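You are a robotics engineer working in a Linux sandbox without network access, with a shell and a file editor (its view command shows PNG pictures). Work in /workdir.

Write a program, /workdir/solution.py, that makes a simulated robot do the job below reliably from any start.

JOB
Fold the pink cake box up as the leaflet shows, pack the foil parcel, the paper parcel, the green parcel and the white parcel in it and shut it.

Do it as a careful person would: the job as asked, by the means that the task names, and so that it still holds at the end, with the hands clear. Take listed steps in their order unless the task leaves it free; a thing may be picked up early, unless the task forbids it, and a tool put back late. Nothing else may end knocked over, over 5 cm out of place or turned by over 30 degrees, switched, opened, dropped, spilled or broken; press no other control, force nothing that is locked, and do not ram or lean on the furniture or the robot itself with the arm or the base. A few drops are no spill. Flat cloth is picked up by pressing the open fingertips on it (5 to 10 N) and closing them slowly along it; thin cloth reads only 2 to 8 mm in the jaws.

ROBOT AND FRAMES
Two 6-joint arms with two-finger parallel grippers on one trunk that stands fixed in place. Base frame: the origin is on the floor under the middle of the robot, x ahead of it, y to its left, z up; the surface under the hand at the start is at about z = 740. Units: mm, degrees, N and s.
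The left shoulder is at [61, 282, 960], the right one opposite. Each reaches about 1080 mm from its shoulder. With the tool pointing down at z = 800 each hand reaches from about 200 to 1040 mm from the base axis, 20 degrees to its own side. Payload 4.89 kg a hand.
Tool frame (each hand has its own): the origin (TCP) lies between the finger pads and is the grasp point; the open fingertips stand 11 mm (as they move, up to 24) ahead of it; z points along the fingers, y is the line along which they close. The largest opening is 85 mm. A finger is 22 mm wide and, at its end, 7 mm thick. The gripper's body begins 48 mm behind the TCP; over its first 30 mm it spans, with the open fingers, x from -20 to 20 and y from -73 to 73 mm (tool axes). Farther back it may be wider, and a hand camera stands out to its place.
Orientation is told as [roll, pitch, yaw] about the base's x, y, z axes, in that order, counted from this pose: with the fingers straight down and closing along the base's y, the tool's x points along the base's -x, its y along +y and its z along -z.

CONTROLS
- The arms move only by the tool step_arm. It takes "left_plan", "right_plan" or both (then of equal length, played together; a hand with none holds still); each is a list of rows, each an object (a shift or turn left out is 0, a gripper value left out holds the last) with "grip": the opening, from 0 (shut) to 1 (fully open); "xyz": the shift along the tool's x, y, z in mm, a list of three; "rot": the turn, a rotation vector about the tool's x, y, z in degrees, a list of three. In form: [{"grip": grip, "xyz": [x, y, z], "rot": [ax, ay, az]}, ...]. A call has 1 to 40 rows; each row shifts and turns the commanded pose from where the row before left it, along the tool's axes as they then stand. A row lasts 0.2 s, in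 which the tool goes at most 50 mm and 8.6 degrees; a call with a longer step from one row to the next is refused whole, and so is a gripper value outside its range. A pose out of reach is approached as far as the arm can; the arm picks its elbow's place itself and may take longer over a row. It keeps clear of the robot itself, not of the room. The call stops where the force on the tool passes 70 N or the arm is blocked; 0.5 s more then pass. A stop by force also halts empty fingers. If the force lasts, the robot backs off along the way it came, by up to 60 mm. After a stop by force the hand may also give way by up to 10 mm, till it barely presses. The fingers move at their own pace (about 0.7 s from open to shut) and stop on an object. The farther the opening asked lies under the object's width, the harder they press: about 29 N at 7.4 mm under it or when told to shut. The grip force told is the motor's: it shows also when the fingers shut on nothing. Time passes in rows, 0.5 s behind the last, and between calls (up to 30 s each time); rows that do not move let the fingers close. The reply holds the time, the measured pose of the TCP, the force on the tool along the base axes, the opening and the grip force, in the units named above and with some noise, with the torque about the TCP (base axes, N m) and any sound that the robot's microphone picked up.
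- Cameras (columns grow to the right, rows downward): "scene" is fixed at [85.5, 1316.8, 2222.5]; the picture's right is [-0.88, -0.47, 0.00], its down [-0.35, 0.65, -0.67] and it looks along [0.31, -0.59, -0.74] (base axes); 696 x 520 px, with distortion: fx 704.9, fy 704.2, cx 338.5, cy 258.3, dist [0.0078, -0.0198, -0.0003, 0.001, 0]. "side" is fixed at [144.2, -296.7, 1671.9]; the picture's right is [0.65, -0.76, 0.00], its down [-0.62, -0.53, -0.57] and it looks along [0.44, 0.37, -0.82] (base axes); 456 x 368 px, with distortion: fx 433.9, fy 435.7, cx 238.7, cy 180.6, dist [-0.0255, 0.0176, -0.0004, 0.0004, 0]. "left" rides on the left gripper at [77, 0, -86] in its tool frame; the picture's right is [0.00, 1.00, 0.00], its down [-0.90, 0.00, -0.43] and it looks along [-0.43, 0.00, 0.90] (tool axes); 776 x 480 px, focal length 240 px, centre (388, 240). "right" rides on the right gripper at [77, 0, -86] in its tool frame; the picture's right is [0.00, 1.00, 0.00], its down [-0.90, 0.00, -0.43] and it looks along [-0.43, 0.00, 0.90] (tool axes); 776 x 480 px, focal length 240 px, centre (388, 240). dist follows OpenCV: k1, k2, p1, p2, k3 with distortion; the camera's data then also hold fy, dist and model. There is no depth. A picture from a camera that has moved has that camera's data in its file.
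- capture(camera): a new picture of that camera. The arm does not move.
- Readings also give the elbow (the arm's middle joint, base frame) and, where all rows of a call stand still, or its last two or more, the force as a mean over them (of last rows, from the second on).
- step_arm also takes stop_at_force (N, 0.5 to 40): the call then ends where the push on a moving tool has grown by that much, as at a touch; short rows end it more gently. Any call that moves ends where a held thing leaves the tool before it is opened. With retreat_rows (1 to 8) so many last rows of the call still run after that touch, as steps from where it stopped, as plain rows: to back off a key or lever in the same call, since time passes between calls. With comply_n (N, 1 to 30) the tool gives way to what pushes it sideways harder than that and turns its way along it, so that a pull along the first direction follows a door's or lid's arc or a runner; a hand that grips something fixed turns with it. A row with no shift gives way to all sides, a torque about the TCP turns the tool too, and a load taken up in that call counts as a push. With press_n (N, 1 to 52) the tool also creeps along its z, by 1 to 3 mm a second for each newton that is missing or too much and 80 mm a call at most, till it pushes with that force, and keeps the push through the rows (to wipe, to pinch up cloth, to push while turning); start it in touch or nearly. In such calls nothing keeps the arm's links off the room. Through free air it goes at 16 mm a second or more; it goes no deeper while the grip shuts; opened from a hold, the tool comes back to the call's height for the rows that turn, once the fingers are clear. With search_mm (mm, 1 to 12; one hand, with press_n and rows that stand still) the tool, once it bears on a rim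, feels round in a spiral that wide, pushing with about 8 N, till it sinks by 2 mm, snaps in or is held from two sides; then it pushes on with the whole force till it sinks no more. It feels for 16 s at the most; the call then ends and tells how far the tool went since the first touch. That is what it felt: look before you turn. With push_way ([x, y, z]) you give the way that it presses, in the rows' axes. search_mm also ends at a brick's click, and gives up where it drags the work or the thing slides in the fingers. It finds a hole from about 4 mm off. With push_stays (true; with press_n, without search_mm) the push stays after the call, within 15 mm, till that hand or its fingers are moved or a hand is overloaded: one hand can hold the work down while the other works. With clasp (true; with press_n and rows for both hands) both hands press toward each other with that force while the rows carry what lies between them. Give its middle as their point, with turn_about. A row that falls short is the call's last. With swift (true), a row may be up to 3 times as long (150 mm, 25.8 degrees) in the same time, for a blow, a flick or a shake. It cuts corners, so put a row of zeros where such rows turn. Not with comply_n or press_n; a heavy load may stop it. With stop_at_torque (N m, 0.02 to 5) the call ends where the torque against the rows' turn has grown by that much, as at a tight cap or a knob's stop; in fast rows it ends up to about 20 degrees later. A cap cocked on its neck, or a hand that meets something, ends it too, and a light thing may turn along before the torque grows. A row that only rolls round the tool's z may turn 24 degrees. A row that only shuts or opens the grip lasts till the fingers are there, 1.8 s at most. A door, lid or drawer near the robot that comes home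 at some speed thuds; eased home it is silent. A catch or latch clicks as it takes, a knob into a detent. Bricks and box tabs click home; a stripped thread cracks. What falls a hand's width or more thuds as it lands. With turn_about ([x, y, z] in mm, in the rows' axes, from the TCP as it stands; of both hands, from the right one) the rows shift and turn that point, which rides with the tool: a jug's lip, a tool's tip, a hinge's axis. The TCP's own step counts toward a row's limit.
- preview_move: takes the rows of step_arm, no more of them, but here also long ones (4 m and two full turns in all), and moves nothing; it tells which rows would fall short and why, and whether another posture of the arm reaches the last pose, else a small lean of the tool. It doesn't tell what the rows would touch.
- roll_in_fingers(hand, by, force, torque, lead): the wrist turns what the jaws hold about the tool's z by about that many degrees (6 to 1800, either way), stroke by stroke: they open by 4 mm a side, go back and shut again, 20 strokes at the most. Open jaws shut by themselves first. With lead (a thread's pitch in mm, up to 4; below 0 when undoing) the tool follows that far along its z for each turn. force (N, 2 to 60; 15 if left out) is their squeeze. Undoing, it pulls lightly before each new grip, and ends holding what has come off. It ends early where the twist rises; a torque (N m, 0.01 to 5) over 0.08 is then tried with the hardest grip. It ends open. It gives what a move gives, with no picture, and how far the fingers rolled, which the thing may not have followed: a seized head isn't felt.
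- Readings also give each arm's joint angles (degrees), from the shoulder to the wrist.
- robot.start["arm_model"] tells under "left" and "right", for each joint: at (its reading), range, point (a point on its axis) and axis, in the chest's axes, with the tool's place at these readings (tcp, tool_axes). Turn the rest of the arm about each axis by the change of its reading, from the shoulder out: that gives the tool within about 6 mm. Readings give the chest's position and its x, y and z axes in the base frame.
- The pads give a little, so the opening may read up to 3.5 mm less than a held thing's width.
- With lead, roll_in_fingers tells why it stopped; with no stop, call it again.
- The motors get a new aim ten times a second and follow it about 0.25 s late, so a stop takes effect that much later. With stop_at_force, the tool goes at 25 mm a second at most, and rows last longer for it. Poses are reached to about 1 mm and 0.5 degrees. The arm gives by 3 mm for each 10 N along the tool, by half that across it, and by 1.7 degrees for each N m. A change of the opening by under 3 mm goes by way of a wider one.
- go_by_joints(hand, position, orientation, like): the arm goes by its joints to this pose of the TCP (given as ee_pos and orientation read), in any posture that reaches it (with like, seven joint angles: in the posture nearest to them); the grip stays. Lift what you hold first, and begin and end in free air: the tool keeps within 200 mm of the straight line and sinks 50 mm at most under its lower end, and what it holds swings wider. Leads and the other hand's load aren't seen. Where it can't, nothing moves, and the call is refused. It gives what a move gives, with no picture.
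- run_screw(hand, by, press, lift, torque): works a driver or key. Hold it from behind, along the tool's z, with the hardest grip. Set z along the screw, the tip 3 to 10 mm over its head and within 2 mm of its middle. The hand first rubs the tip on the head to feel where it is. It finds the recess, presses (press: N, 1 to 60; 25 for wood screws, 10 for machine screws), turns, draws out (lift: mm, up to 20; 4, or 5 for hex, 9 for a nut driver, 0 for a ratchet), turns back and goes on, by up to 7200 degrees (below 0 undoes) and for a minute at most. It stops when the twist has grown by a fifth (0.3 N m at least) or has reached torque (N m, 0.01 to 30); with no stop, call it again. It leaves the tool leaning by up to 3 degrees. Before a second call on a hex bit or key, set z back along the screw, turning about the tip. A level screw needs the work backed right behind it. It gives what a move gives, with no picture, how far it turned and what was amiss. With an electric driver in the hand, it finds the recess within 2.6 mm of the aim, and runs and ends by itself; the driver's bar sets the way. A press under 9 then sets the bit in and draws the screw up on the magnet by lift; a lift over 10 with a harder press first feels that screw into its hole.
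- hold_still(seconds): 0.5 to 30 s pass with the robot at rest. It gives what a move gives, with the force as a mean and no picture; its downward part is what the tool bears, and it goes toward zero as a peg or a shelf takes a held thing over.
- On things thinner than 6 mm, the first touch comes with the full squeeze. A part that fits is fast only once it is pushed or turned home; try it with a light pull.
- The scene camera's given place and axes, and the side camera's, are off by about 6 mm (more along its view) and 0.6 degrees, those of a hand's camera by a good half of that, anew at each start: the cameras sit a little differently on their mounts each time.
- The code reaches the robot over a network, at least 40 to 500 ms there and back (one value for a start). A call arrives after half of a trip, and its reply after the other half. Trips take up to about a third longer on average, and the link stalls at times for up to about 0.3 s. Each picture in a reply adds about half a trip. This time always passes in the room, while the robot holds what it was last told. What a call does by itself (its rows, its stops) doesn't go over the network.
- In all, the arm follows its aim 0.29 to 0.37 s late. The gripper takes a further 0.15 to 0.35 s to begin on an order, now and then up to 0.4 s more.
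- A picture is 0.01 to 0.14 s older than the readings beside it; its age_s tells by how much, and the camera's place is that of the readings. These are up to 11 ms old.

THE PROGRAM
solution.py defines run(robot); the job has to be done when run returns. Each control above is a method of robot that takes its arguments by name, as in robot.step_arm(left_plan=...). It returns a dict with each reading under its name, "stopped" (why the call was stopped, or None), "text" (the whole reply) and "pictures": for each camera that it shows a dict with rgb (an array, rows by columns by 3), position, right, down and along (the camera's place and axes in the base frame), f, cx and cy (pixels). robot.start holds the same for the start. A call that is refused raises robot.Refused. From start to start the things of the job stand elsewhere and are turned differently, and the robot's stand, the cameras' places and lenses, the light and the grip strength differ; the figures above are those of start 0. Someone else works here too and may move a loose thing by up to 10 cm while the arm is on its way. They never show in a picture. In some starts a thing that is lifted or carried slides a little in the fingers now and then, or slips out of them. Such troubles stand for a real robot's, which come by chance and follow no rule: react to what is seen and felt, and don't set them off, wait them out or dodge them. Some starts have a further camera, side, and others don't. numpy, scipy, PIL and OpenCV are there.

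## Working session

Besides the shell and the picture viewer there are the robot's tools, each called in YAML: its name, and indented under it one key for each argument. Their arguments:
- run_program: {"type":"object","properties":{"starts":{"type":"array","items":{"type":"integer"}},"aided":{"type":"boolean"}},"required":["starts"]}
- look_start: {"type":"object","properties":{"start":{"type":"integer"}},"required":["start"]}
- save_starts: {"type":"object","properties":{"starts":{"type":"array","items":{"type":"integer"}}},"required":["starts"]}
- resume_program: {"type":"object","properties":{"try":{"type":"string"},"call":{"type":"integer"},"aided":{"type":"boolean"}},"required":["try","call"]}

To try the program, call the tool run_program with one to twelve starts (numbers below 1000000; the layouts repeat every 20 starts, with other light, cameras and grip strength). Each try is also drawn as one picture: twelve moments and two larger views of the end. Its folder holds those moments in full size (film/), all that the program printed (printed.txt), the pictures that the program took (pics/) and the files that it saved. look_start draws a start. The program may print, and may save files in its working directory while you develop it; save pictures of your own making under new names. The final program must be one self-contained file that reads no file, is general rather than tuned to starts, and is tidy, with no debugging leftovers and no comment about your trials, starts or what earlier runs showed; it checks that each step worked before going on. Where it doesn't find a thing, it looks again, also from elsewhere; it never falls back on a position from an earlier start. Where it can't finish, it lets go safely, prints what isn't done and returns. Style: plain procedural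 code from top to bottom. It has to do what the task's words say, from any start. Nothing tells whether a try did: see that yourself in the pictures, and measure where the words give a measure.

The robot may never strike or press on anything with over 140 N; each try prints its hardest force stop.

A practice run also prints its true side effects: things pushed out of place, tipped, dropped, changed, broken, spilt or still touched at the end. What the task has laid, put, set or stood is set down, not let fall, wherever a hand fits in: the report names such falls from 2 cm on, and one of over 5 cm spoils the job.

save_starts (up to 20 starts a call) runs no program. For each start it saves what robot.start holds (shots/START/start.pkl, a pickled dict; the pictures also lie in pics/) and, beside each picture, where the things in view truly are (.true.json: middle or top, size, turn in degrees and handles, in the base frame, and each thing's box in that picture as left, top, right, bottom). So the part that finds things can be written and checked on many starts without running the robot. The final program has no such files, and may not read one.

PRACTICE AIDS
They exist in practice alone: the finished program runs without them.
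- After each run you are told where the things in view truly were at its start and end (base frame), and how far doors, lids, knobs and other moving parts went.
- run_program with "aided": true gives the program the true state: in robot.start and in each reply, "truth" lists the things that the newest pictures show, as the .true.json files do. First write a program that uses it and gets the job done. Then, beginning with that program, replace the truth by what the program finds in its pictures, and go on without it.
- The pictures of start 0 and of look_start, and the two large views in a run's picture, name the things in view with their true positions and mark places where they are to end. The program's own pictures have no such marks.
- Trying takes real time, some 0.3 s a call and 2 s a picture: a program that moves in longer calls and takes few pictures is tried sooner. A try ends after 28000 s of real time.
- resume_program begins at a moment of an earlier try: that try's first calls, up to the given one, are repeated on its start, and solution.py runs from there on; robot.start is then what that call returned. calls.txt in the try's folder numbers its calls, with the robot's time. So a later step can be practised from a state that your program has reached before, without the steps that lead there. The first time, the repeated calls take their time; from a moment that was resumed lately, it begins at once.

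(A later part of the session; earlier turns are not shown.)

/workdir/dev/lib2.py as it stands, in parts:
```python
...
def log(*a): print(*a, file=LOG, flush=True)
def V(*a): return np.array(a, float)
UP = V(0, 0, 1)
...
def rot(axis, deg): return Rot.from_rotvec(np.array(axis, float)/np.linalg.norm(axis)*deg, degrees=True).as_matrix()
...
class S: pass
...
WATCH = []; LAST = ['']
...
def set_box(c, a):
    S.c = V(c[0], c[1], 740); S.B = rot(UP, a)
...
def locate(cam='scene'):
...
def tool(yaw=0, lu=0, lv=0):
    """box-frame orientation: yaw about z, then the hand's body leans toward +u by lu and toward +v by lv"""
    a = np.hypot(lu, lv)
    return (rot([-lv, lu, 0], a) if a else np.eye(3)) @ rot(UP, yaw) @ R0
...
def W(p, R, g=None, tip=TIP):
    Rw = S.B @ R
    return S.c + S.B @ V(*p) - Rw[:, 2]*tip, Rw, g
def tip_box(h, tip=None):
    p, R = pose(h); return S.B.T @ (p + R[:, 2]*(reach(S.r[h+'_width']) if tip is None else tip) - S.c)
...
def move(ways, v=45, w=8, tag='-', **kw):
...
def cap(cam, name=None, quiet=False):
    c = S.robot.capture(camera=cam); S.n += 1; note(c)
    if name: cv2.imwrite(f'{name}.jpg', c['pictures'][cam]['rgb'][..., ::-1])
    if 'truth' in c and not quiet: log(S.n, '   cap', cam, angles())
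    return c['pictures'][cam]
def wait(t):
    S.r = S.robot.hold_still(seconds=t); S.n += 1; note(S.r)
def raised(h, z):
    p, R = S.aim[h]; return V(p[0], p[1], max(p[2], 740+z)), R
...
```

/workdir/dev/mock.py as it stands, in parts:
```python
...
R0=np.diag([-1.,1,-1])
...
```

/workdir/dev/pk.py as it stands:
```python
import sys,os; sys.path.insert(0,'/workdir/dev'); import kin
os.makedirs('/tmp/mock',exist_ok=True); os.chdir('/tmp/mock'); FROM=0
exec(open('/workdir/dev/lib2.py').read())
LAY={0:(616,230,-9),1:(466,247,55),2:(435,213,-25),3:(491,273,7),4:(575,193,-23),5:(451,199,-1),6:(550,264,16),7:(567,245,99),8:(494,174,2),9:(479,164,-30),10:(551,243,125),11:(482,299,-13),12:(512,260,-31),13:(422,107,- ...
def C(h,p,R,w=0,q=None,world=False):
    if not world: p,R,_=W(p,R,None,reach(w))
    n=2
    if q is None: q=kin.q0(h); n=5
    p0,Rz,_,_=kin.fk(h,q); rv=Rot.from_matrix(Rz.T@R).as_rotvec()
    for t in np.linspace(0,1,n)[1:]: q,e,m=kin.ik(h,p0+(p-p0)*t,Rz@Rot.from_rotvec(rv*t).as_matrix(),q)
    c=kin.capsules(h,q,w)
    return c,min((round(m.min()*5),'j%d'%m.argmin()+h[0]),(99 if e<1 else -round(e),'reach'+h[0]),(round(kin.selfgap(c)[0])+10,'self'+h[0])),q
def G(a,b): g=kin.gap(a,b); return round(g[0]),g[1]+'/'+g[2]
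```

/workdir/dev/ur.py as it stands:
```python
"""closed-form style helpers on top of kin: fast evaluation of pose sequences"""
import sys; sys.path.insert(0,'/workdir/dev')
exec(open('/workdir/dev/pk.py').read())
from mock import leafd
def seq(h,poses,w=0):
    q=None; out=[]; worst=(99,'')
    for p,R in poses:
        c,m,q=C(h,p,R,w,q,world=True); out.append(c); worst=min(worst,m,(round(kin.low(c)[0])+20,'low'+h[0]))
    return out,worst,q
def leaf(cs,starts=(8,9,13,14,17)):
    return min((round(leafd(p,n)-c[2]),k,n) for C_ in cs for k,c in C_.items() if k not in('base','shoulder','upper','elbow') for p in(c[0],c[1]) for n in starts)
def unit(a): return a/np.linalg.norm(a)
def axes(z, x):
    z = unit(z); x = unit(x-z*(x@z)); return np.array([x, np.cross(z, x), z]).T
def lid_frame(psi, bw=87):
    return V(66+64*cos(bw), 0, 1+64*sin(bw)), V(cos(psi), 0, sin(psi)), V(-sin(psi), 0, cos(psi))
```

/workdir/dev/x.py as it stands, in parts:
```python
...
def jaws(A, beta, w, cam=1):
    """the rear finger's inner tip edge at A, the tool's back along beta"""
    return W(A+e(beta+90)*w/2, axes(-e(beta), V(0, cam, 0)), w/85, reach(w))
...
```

View /workdir/pics/t.png

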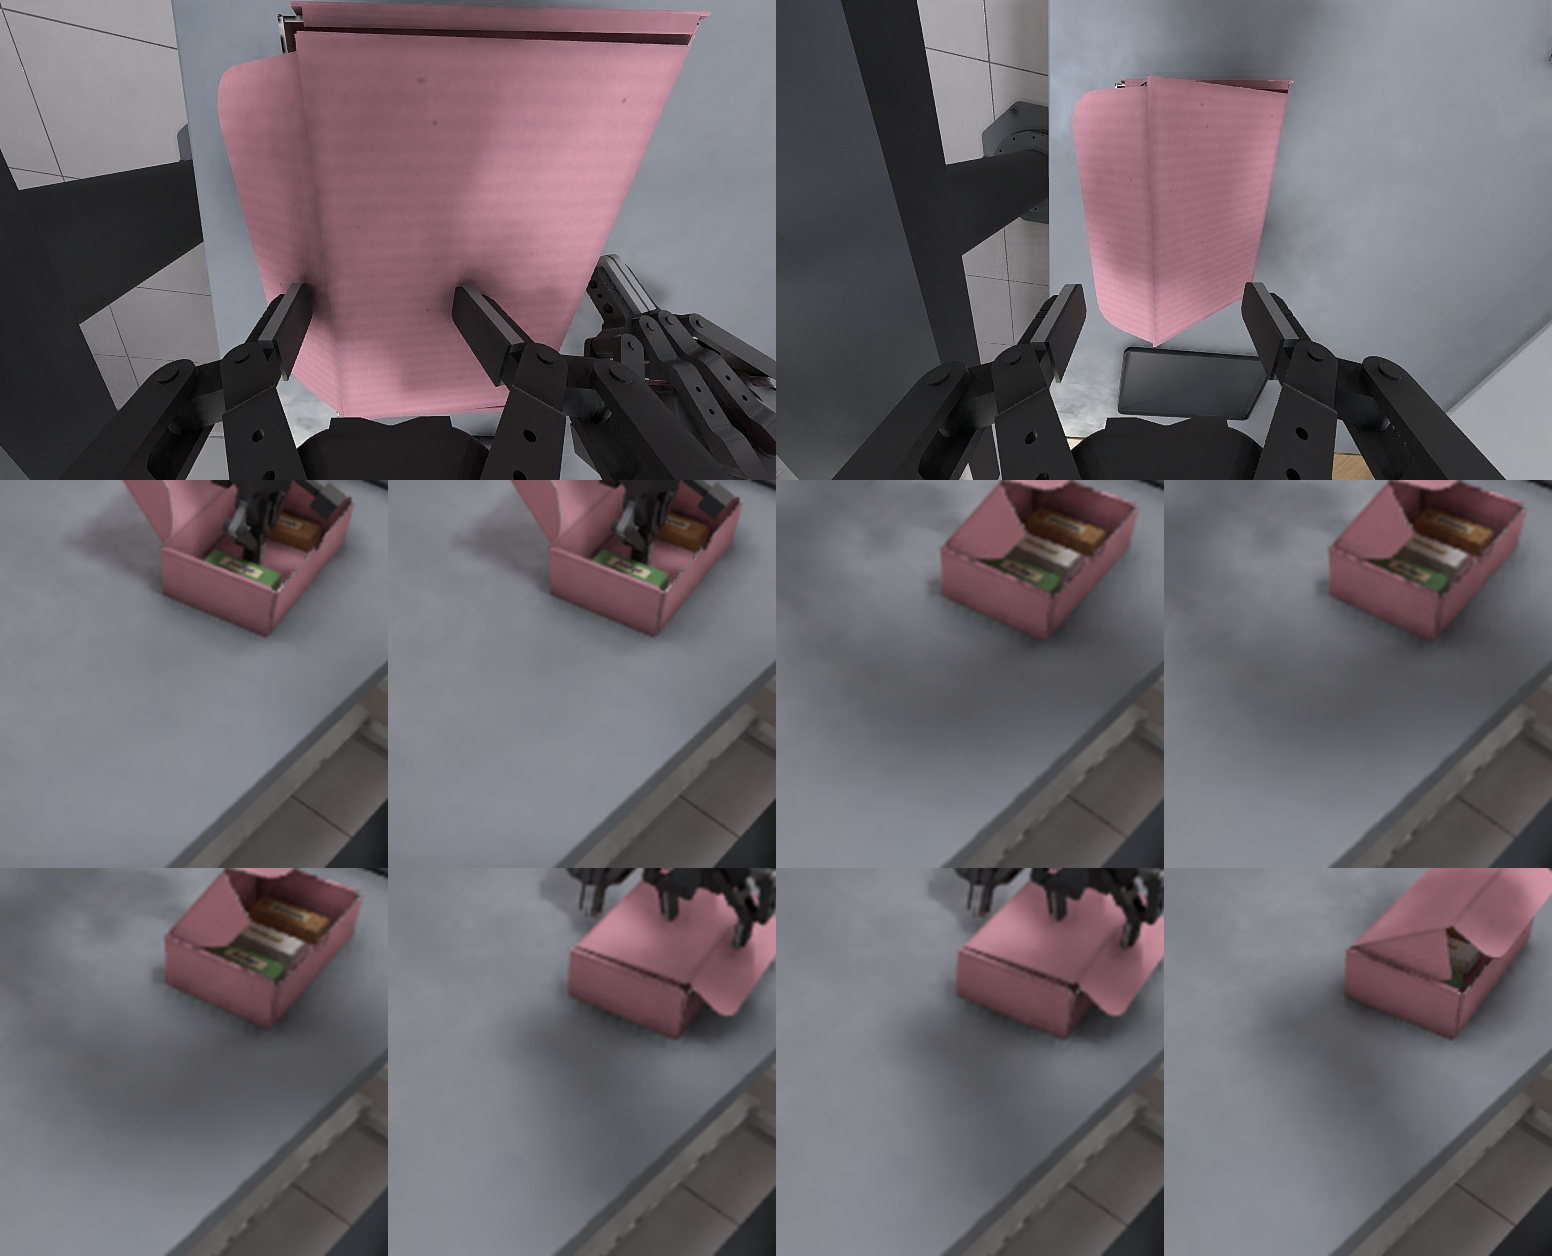

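```bash
cd /workdir; cat >> dev/x.py <<'EOF'
def shut4():
    WATCH[:] = ['lid', 'tuck flap', 'left lid wing', 'right lid wing', 'back wall', 'front wall']; h = 'left'
    log(tip_box(h), S.B.T@S.aim[h][1])
    for A, beta, w in (((-2, 84), 108, 54), ((-2, 78), 98, 60), ((-2, 73), 90, 68), ((-2, 70), 85, 78)):
        move({h: [jaws(V(A[0], 0, A[1]), beta, w)]*3}, v=2, w=2, tag=f'r{A}')
    move({h: [jaws(V(-2, 0, 55), 85, 78)]}, v=1, stop_at_force=15, tag='down'); cap('left', 'a'); wait(10)
    move({h: [raised(h, 95)]}, v=3, tag='up')
    move({h: [raised(h, 200)], 'right': [W([120, -100, 80], S.B.T@S.aim['right'][1]), W([100, -230, 150], tool(0))]}); cap('left'); wait(20); cap('left', 'b'); locate()
EOF
./B 254 "set_box((442,169),11); shut4()"
```

```text
(no output)
```

resume_program:
  try: "037_start18"
  call: 254
  aided: true

```text
start 18: the program ran to its end; ended at 913 s after 13 calls; force stops 0; side effects: none; picture: runs/038_start18/film.png
truly, at the start (base frame, mm): pink cake box middle [545.0, 197.0, 741.0], turned 0.0 degrees; foil parcel middle [434.0, -179.0, 754.0], turned -87.0 degrees; pink cake box inside top [545.0, 201.0, 742.0], turned 0.0 degrees; paper parcel middle [496.0, -174.0, 754.0], turned -88.0 degrees; green parcel middle [558.0, -169.0, 754.0], turned -89.0 degrees; white parcel middle [620.0, -164.0, 754.0], turned -90.0 degrees; pink cake box right outer wall middle [683.0, 196.0, 741.0], turned to 0.0 degrees (shut 90.0, open 0.0); pink cake box right wall top middle [718.0, 196.0, 741.0], turned to 0.0 degrees (shut 90.0, open 0.0); pink cake box right back ear middle [679.0, 292.0, 741.0], turned to 0.0 degrees (shut 90.0, open 0.0); pink cake box right inner wall middle [751.0, 196.0, 741.0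], turned to 0.0 degrees (shut 90.0, open 0.0); pink cake box right front ear middle [678.0, 99.0, 741.0], turned to -0.0 degrees (shut 90.0, open 0.0); serving tray middle [527.0, -172.0, 745.0], turned -88.0 degrees; pink cake box back wall middle [546.0, 295.0, 741.0], turned to -0.0 degrees (shut 90.0, open 0.0); pink cake box front wall middle [545.0, 99.0, 741.0], turned to 0.0 degrees (shut 90.0, open 0.0); pink cake box right lid wing middle [668.0, 393.0, 741.0], turned to 0.0 degrees (shut 90.0, open 0.0); pink cake box lid middle [546.0, 391.0, 741.0], turned to 0.0 degrees (shut 90.0, open 0.0)
truly, at the end (base frame, mm): pink cake box inside top [441.0, 172.0, 742.0], turned -79.0 degrees; paper parcel middle [458.0, 98.0, 752.0], turned -170.0 degrees; green parcel middle [436.0, 210.0, 752.0], turned -170.0 degrees; white parcel middle [451.0, 156.0, 752.0], turned -170.0 degrees; pink cake box lid middle [437.0, 171.0, 803.0], turned to 90.6 degrees (shut 90.0, open 0.0); pink cake box tuck flap middle [374.0, 159.0, 772.0], turned to 88.9 degrees (shut 90.0, open 0.0); pink cake box front wall middle [370.0, 159.0, 773.0], turned to 84.8 degrees (shut 90.0, open 0.0); pink cake box right wall top middle [457.0, 70.0, 805.0], turned to 85.1 degrees (shut 90.0, open 0.0); pink cake box left wall top middle [418.0, 273.0, 805.0], turned to 89.1 degrees (shut 90.0, open 0.0); pink cake box right lid wing middle [454.0, 75.0, 778.0], turned to 89.1 degrees (shut 90.0, open 0.0); pink cake box left lid wing middle [418.0, 267.0, 778.0], turned to 89.1 degrees (shut 90.0, open 0.0); pink cake box right front ear middle [418.0, 62.0, 774.0], turned to 89.6 degrees (shut 90.0, open 0.0); pink cake box back wall middle [502.0, 184.0, 773.0], turned to 91.2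 degrees (shut 90.0, open 0.0); pink cake box right inner wall middle [456.0, 72.0, 774.0], turned to 94.3 degrees (shut 90.0, open 0.0); pink cake box left front ear middle [380.0, 266.0, 774.0], turned to 89.6 degrees (shut 90.0, open 0.0); pink cake box left inner wall middle [419.0, 271.0, 774.0], turned to 90.3 degrees (shut 90.0, open 0.0)
truly, parts that move: pink cake box right outer wall turns from 90 (shut) to 0 (open) degrees: 0 at the start, 0 to 89.6 on the way, 89.6 at the end; pink cake box right wall top turns from 90 (shut) to 0 (open) degrees: 0 at the start, 0 to 85.2 on the way, 85.1 at the end; pink cake box right back ear turns from 90 (shut) to 0 (open) degrees: 0 at the start, 0 to 89.6 on the way, 89.6 at the end; pink cake box right inner wall turns from 90 (shut) to 0 (open) degrees: 0 at the start, 0 to 94.3 on the way, 94.3 at the end; pink cake box right front ear turns from 90 (shut) to 0 (open) degrees: -0 at the start, -0 to 89.6 on the way, 89.6 at the end; pink cake box back wall turns from 90 (shut) to 0 (open) degrees: -0 at the start, -0 to 91.2 on the way, 91.2 at the end; pink cake box front wall turns from 90 (shut) to 0 (open) degrees: 0 at the start, 0 to 84.8 on the way, 84.8 at the end; pink cake box right lid wing turns from 90 (shut) to 0 (open) degrees: 0 at the start, 0 to 89.1 on the way, 89.1 at the end
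```

```bash
cd /workdir; ./L
```

```text
/workdir/runs/038_start18/
[-24.7 -5.1 80.4] [[-0. 0.9 0.4]
 [1. 0. 0. ]
 [0. 0.4 -0.9]]
255 r(-2, 84) l:[-28 0 76] F[-1.7 -0.3 1.2] w55.1 LID=74 TF=115 LLW=89 RLW=89 BW=91 FW=85 box443,173,741 11 t0
256 r(-2, 78) l:[-31 0 74] F[0.2 0.3 1.3] w61.0 LID=79 TF=97 LLW=89 RLW=89 BW=91 FW=85 box444,174,741 11 t0
257 r(-2, 73) l:[-36 0 73] F[1. -0.3 0.5] w68.1 LID=84 TF=94 LLW=89 RLW=89 BW=91 FW=85
258 r(-2, 70) l:[-40 0 74] F[-0.2 0.7 2.3] w78.0 LID=86 TF=93 LLW=89 RLW=89 BW=91 FW=85
259 down l:[-38 -1 61] F[3.6 0.3 7.1] w82.4 LID=91 TF=89 LLW=89 RLW=89 BW=91 FW=85 box438,172,741 11 t0
260 cap left BW=91 FW=85 LLW=89 LWT=89 LID=91 RBE=90 RFE=90 RIW=94 RLW=89 RWT=85 TF=89 box438,172,741 11 t0
262 up l:[-41 1 81] F[-0.8 0.4 -0.2] w78.0 LID=91 TF=89 LLW=89 RLW=89 BW=91 FW=85 box437,172,741 11 t0
264 cap left BW=91 FW=85 LFE=90 LLW=89 LWT=89 LID=91 RFE=90 RIW=94 RLW=89 RWT=85 TF=89 box437,172,741 11 t0
266 cap left BW=91 FW=85 LFE=90 LLW=89 LWT=89 LID=91 RFE=90 RIW=94 RLW=89 RWT=85 TF=89 box437,172,741 11 t0
267 cap scene BW=91 FW=85 LFE=90 LLW=89 LWT=89 LID=91 RFE=90 RIW=94 RLW=89 RWT=85 TF=89 box437,172,741 11 t0
```

```bash
cd /workdir; python3 -c "
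import cv2,numpy as np,glob
d='runs/038_start18/'
a=[cv2.imread(d+k+'.jpg') for k in 'ab']
cv2.imwrite('pics/t.png',np.hstack(a))"
```

```text
(no output)
```

View /workdir/pics/t.png

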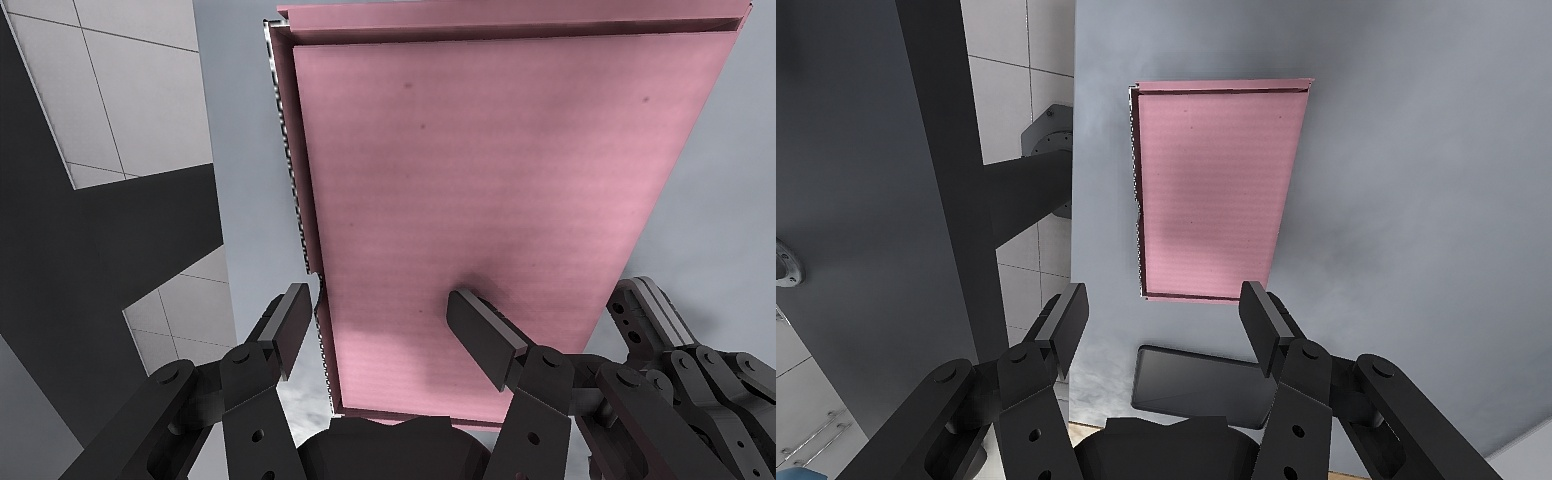

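```bash
cd /workdir; cp dev/x.py dev/x_038.py; cat > /tmp/s3.py <<'EOF'
exec(open('/workdir/dev/ur.py').read())
def ev(x,y,a,v=-55,hu=45,hv=-55,lu=32,lv=0):
    set_box((x,y),a)
    cs,m,q=seq('right',[W(p,tool(0))[:2] for p in([-150,v,60],[-150,v,0],[-110,v,45],[-60,v,52])])
    c,m2,_=C('left',[hu,hv,5],tool(90 if a<40 else -90,lu,lv),0)
    g=min(G(c,k) for k in cs)
    return m,m2,g,c
for n,(x,y,a) in LAY.items():
    m,m2,g,c=ev(x,y,a); print(n,(x,y,a),'pry x',round(W([-150,-55,0],tool(0))[0][0]),m,m2,g,leaf([c],(n,))[0])
EOF
python3 /tmp/s3.py; grep -h pinch runs/*/log.txt | tail -3
```

```text
0 (616, 230, -9) pry x 459 (74, 'lowr') (99, 'reachl') (55, 'fore/w3') 168
1 (466, 247, 55) pry x 425 (74, 'lowr') (99, 'reachl') (90, 'knuckle/body') 191
2 (435, 213, -25) pry x 276 (74, 'lowr') (99, 'reachl') (43, 'w2/w1') 281
3 (491, 273, 7) pry x 349 (74, 'lowr') (99, 'reachl') (67, 'w2/w3') 221
4 (575, 193, -23) pry x 415 (74, 'lowr') (99, 'reachl') (29, 'fore/w3') 218
5 (451, 199, -1) pry x 300 (74, 'lowr') (99, 'reachl') (68, 'w2/w3') 260
6 (550, 264, 16) pry x 421 (74, 'lowr') (99, 'reachl') (71, 'w2/w3') 205
7 (567, 245, 99) pry x 645 (74, 'lowr') (99, 'reachl') (90, 'knuckle/body') 155
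8 (494, 174, 2) pry x 346 (74, 'lowr') (99, 'reachl') (70, 'w2/w3') 122
9 (479, 164, -30) pry x 322 (74, 'lowr') (99, 'reachl') (38, 'fore/w3') 276
10 (551, 243, 125) pry x 682 (74, 'lowr') (99, 'reachl') (90, 'knuckle/body') 164
11 (482, 299, -13) pry x 323 (74, 'lowr') (99, 'reachl') (43, 'upper/w1') 301
12 (512, 260, -31) pry x 355 (74, 'lowr') (99, 'reachl') (6, 'fore/w3') 266
13 (422, 107, -34) pry x 267 (74, 'lowr') (99, 'reachl') (36, 'w2/w1') 308
14 (470, 261, -18) pry x 310 (74, 'lowr') (99, 'reachl') (47, 'fore/w3') 220
15 (450, 220, -21) pry x 290 (74, 'lowr') (99, 'reachl') (55, 'fore/w3') 251
16 (555, 188, 102) pry x 640 (74, 'lowr') (99, 'reachl') (90, 'knuckle/body') 166
17 (409, 170, -16) pry x 250 (74, 'lowr') (99, 'reachl') (57, 'upper/w3') 249
18 (545, 197, 90) pry x 600 (74, 'lowr') (99, 'reachl') (90, 'knuckle/body') 130
19 (557, 260, -26) pry x 398 (74, 'lowr') (99, 'reachl') (9, 'fore/w3') 236
59 pinch r:[-69 -39  28] F[1.3 0.3 0.7] w2.0 FW=90 LFE=-8 box477,242,741 -20 t0
59 pinch r:[-69 -40  29] F[-0.1  0.1 -1.1] w2.0 FW=90 LFE=-8 box477,246,741 -16 t0
60 pinch r:[-69 -40  29] F[-0.8 -0.5  0.7] w2.0 FW=90 LFE=-8 box477,246,741 -16 t0
```

```bash
cd /workdir; cat > /tmp/s3.py <<'EOF'
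exec(open('/workdir/dev/ur.py').read())
L=[l for l in LAY.values()]+[(560,300,-35),(620,300,-35),(480,300,-35),(450,120,30),(600,300,130),(470,150,130),(470,300,80),(620,150,60)]
for v in(-55,30):
  RS=[]
  for x,y,a in L:
    set_box((x,y),a); RS.append(seq('right',[W(p,tool(0))[:2] for p in([-150,v,0],[-60,v,52])]))
  print(v,min(r[1] for r in RS))
  for lu,lv in((32,0),(32,15),(30,25),(20,25),(38,12)):
    o=[]
    for (x,y,a),r in zip(L,RS):
        set_box((x,y),a); k=1 if a<40 else 0
        c,m2,_=C('left',[45,v,5],tool(90 if a<40 else -90,lu,lv*k),0); o.append((min(min(G(c,k)[0] for k in r[0]),m2[0]),x,y,a))
    print('  ',lu,lv,sorted(o)[:5])
EOF
python3 /tmp/s3.py
```

```text
-55 (-52, 'j2r')
   32 0 [(-38, 620, 300, -35), (-22, 560, 300, -35), (-10, 480, 300, -35), (6, 512, 260, -31), (9, 557, 260, -26)]
   32 15 [(-3, 620, 300, -35), (11, 560, 300, -35), (28, 480, 300, -35), (42, 512, 260, -31), (46, 557, 260, -26)]
   30 25 [(22, 620, 300, -35), (33, 560, 300, -35), (49, 480, 300, -35), (65, 512, 260, -31), (66, 482, 299, -13)]
   20 25 [(35, 620, 300, -35), (39, 512, 260, -31), (39, 557, 260, -26), (40, 480, 300, -35), (40, 560, 300, -35)]
   38 12 [(-16, 620, 300, -35), (3, 560, 300, -35), (25, 480, 300, -35), (35, 512, 260, -31), (36, 557, 260, -26)]
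30 (-36, 'j2r')
   32 0 [(-46, 620, 300, -35), (-44, 560, 300, -35), (-27, 480, 300, -35), (-19, 512, 260, -31), (-18, 557, 260, -26)]
   32 15 [(-16, 560, 300, -35), (-12, 620, 300, -35), (1, 480, 300, -35), (14, 512, 260, -31), (19, 557, 260, -26)]
   30 25 [(5, 560, 300, -35), (11, 620, 300, -35), (20, 480, 300, -35), (36, 512, 260, -31), (41, 482, 299, -13)]
   20 25 [(17, 560, 300, -35), (23, 480, 300, -35), (29, 620, 300, -35), (39, 422, 107, -34), (39, 435, 213, -25)]
   38 12 [(-28, 620, 300, -35), (-26, 560, 300, -35), (-2, 480, 300, -35), (7, 512, 260, -31), (8, 557, 260, -26)]
```

```bash
cd /workdir; cat > dev/x.py <<'EOF'
def survey():
    AWAY = (V(430, 640, 1130), R0)
    move({'left': [raised('left', 380), (*AWAY, 1)], 'right': [raised('right', 380), (V(510, -20, 1170), R0, 1)]}); wait(0.5); cap('right')
    move({'right': [(V(540, 60, 1130), rot(UP, 90)@R0)]}); wait(0.5); cap('right')
    move({'right': [(V(600, 100, 1130), rot([0, 1, 0], -8)@rot(UP, 179)@R0)]}); wait(0.5); cap('right')
    move({'right': [(V(560, -60, 1050), rot(UP, 90)@R0), (V(560, -160, 960), R0)]}); wait(0.5); cap('right')
    move({'right': [(V(480, -420, 1100), R0)], 'left': [AWAY]}); cap('scene')
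    move({'left': [(V(560, 260, 1130), R0)]}); wait(0.5); cap('left')
    move({'left': [(V(540, 260, 1100), rot(UP, -90)@R0)]}); wait(0.5); cap('left')
    json.dump(S.T, open('truth.json', 'w'))
EOF
./B 0 "survey()"; for n in 0 3 8 13; do python3 dev/mock.py $n; done; python3 - <<'EOF'
import pickle
for n in range(20):
    s=pickle.load(open(f'/workdir/shots/{n}/start.pkl','rb')); print(n,s['left_ee_pos'],s['left_orientation'],s['right_ee_pos'],s['right_orientation'],s['chest position'], s['left_width'])
EOF
```

```text
mock ok
mock ok
mock ok
mock ok
0 [631.5, 292.0, 985.1] [0.0, 0.0, 0.0] [619.9, -219.4, 1050.5] [0.0, 0.0, 0.0] [-0.1, -0.1, 959.8] 85.1
1 [576.9, 315.3, 1041.5] [0.0, 0.0, 0.0] [620.9, -160.7, 1081.0] [0.0, 0.0, 0.0] [-0.0, 0.1, 960.1] 85.3
2 [598.0, 222.6, 1037.2] [0.0, 0.0, 0.1] [648.6, -340.7, 973.5] [0.0, 0.0, 0.0] [0.1, 0.0, 960.1] 85.4
3 [692.1, 377.6, 1012.4] [0.0, 0.0, 0.0] [580.0, -216.2, 1041.9] [0.0, 0.0, 0.0] [0.2, -0.0, 960.0] 85.2
4 [591.3, 198.5, 1023.6] [0.0, 0.0, 0.0] [708.9, -304.5, 1017.8] [0.0, 0.0, 0.0] [0.1, 0.0, 959.8] 85.1
5 [539.6, 150.9, 1037.6] [0.0, 0.0, 0.1] [661.9, -307.5, 975.1] [0.0, 0.0, 0.0] [-0.1, -0.0, 960.1] 85.2
6 [512.3, 227.1, 1081.6] [0.0, 0.0, 0.0] [523.0, -200.6, 1081.5] [0.1, 0.1, 0.0] [0.1, 0.1, 960.0] 84.8
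7 [597.1, 239.1, 1039.8] [0.0, 0.0, 0.0] [540.9, -147.3, 1079.8] [0.0, 0.0, 0.0] [0.0, -0.0, 959.9] 85.0
8 [612.7, 150.2, 1079.5] [0.0, 0.0, 0.0] [585.3, -281.2, 1024.1] [0.0, 0.0, 0.0] [0.0, 0.0, 960.0] 85.1
9 [696.2, 243.3, 992.7] [0.0, 0.0, 0.0] [544.0, -325.4, 1050.1] [0.0, 0.0, 0.0] [-0.1, -0.1, 960.0] 85.4
10 [507.6, 238.2, 1072.8] [0.0, 0.0, 0.0] [641.3, -161.2, 1060.3] [0.0, 0.0, 0.0] [0.0, -0.1, 960.0] 85.3
11 [686.0, 380.8, 984.8] [0.0, 0.0, 0.0] [614.9, -273.4, 1023.6] [0.0, 0.0, 0.0] [0.0, 0.0, 959.8] 85.1
12 [551.7, 334.2, 984.2] [0.0, 0.0, 0.0] [543.9, -260.5, 1027.0] [0.0, 0.0, 0.0] [0.2, 0.1, 960.0] 85.0
13 [546.9, 123.5, 1037.2] [0.0, 0.0, 0.1] [661.3, -344.3, 983.9] [0.0, 0.0, 0.0] [-0.1, -0.1, 960.0] 85.2
14 [642.9, 229.7, 1010.6] [0.0, 0.0, 0.0] [535.0, -167.6, 1070.4] [0.0, 0.0, 0.0] [0.0, -0.0, 960.0] 84.8
15 [614.8, 214.4, 978.7] [0.0, 0.0, 0.0] [639.7, -218.3, 1002.1] [0.0, 0.0, 0.0] [0.0, 0.1, 960.0] 85.3
16 [644.4, 317.2, 1040.0] [0.0, 0.0, 0.0] [532.6, -174.4, 1060.2] [0.0, 0.0, 0.0] [0.1, -0.0, 960.2] 85.4
17 [548.9, 113.8, 1059.5] [0.0, 0.0, 0.1] [576.7, -404.8, 1002.7] [0.1, 0.1, 0.1] [0.0, -0.1, 960.0] 85.1
18 [667.7, 217.3, 1036.4] [0.0, 0.0, 0.0] [539.9, -287.6, 1046.6] [0.0, 0.0, 0.0] [0.0, -0.1, 960.0] 85.4
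19 [645.0, 252.1, 1004.8] [0.0, 0.0, 0.0] [624.4, -301.3, 1051.1] [0.0, 0.0, 0.0] [0.0, 0.1, 960.0] 85.2
```

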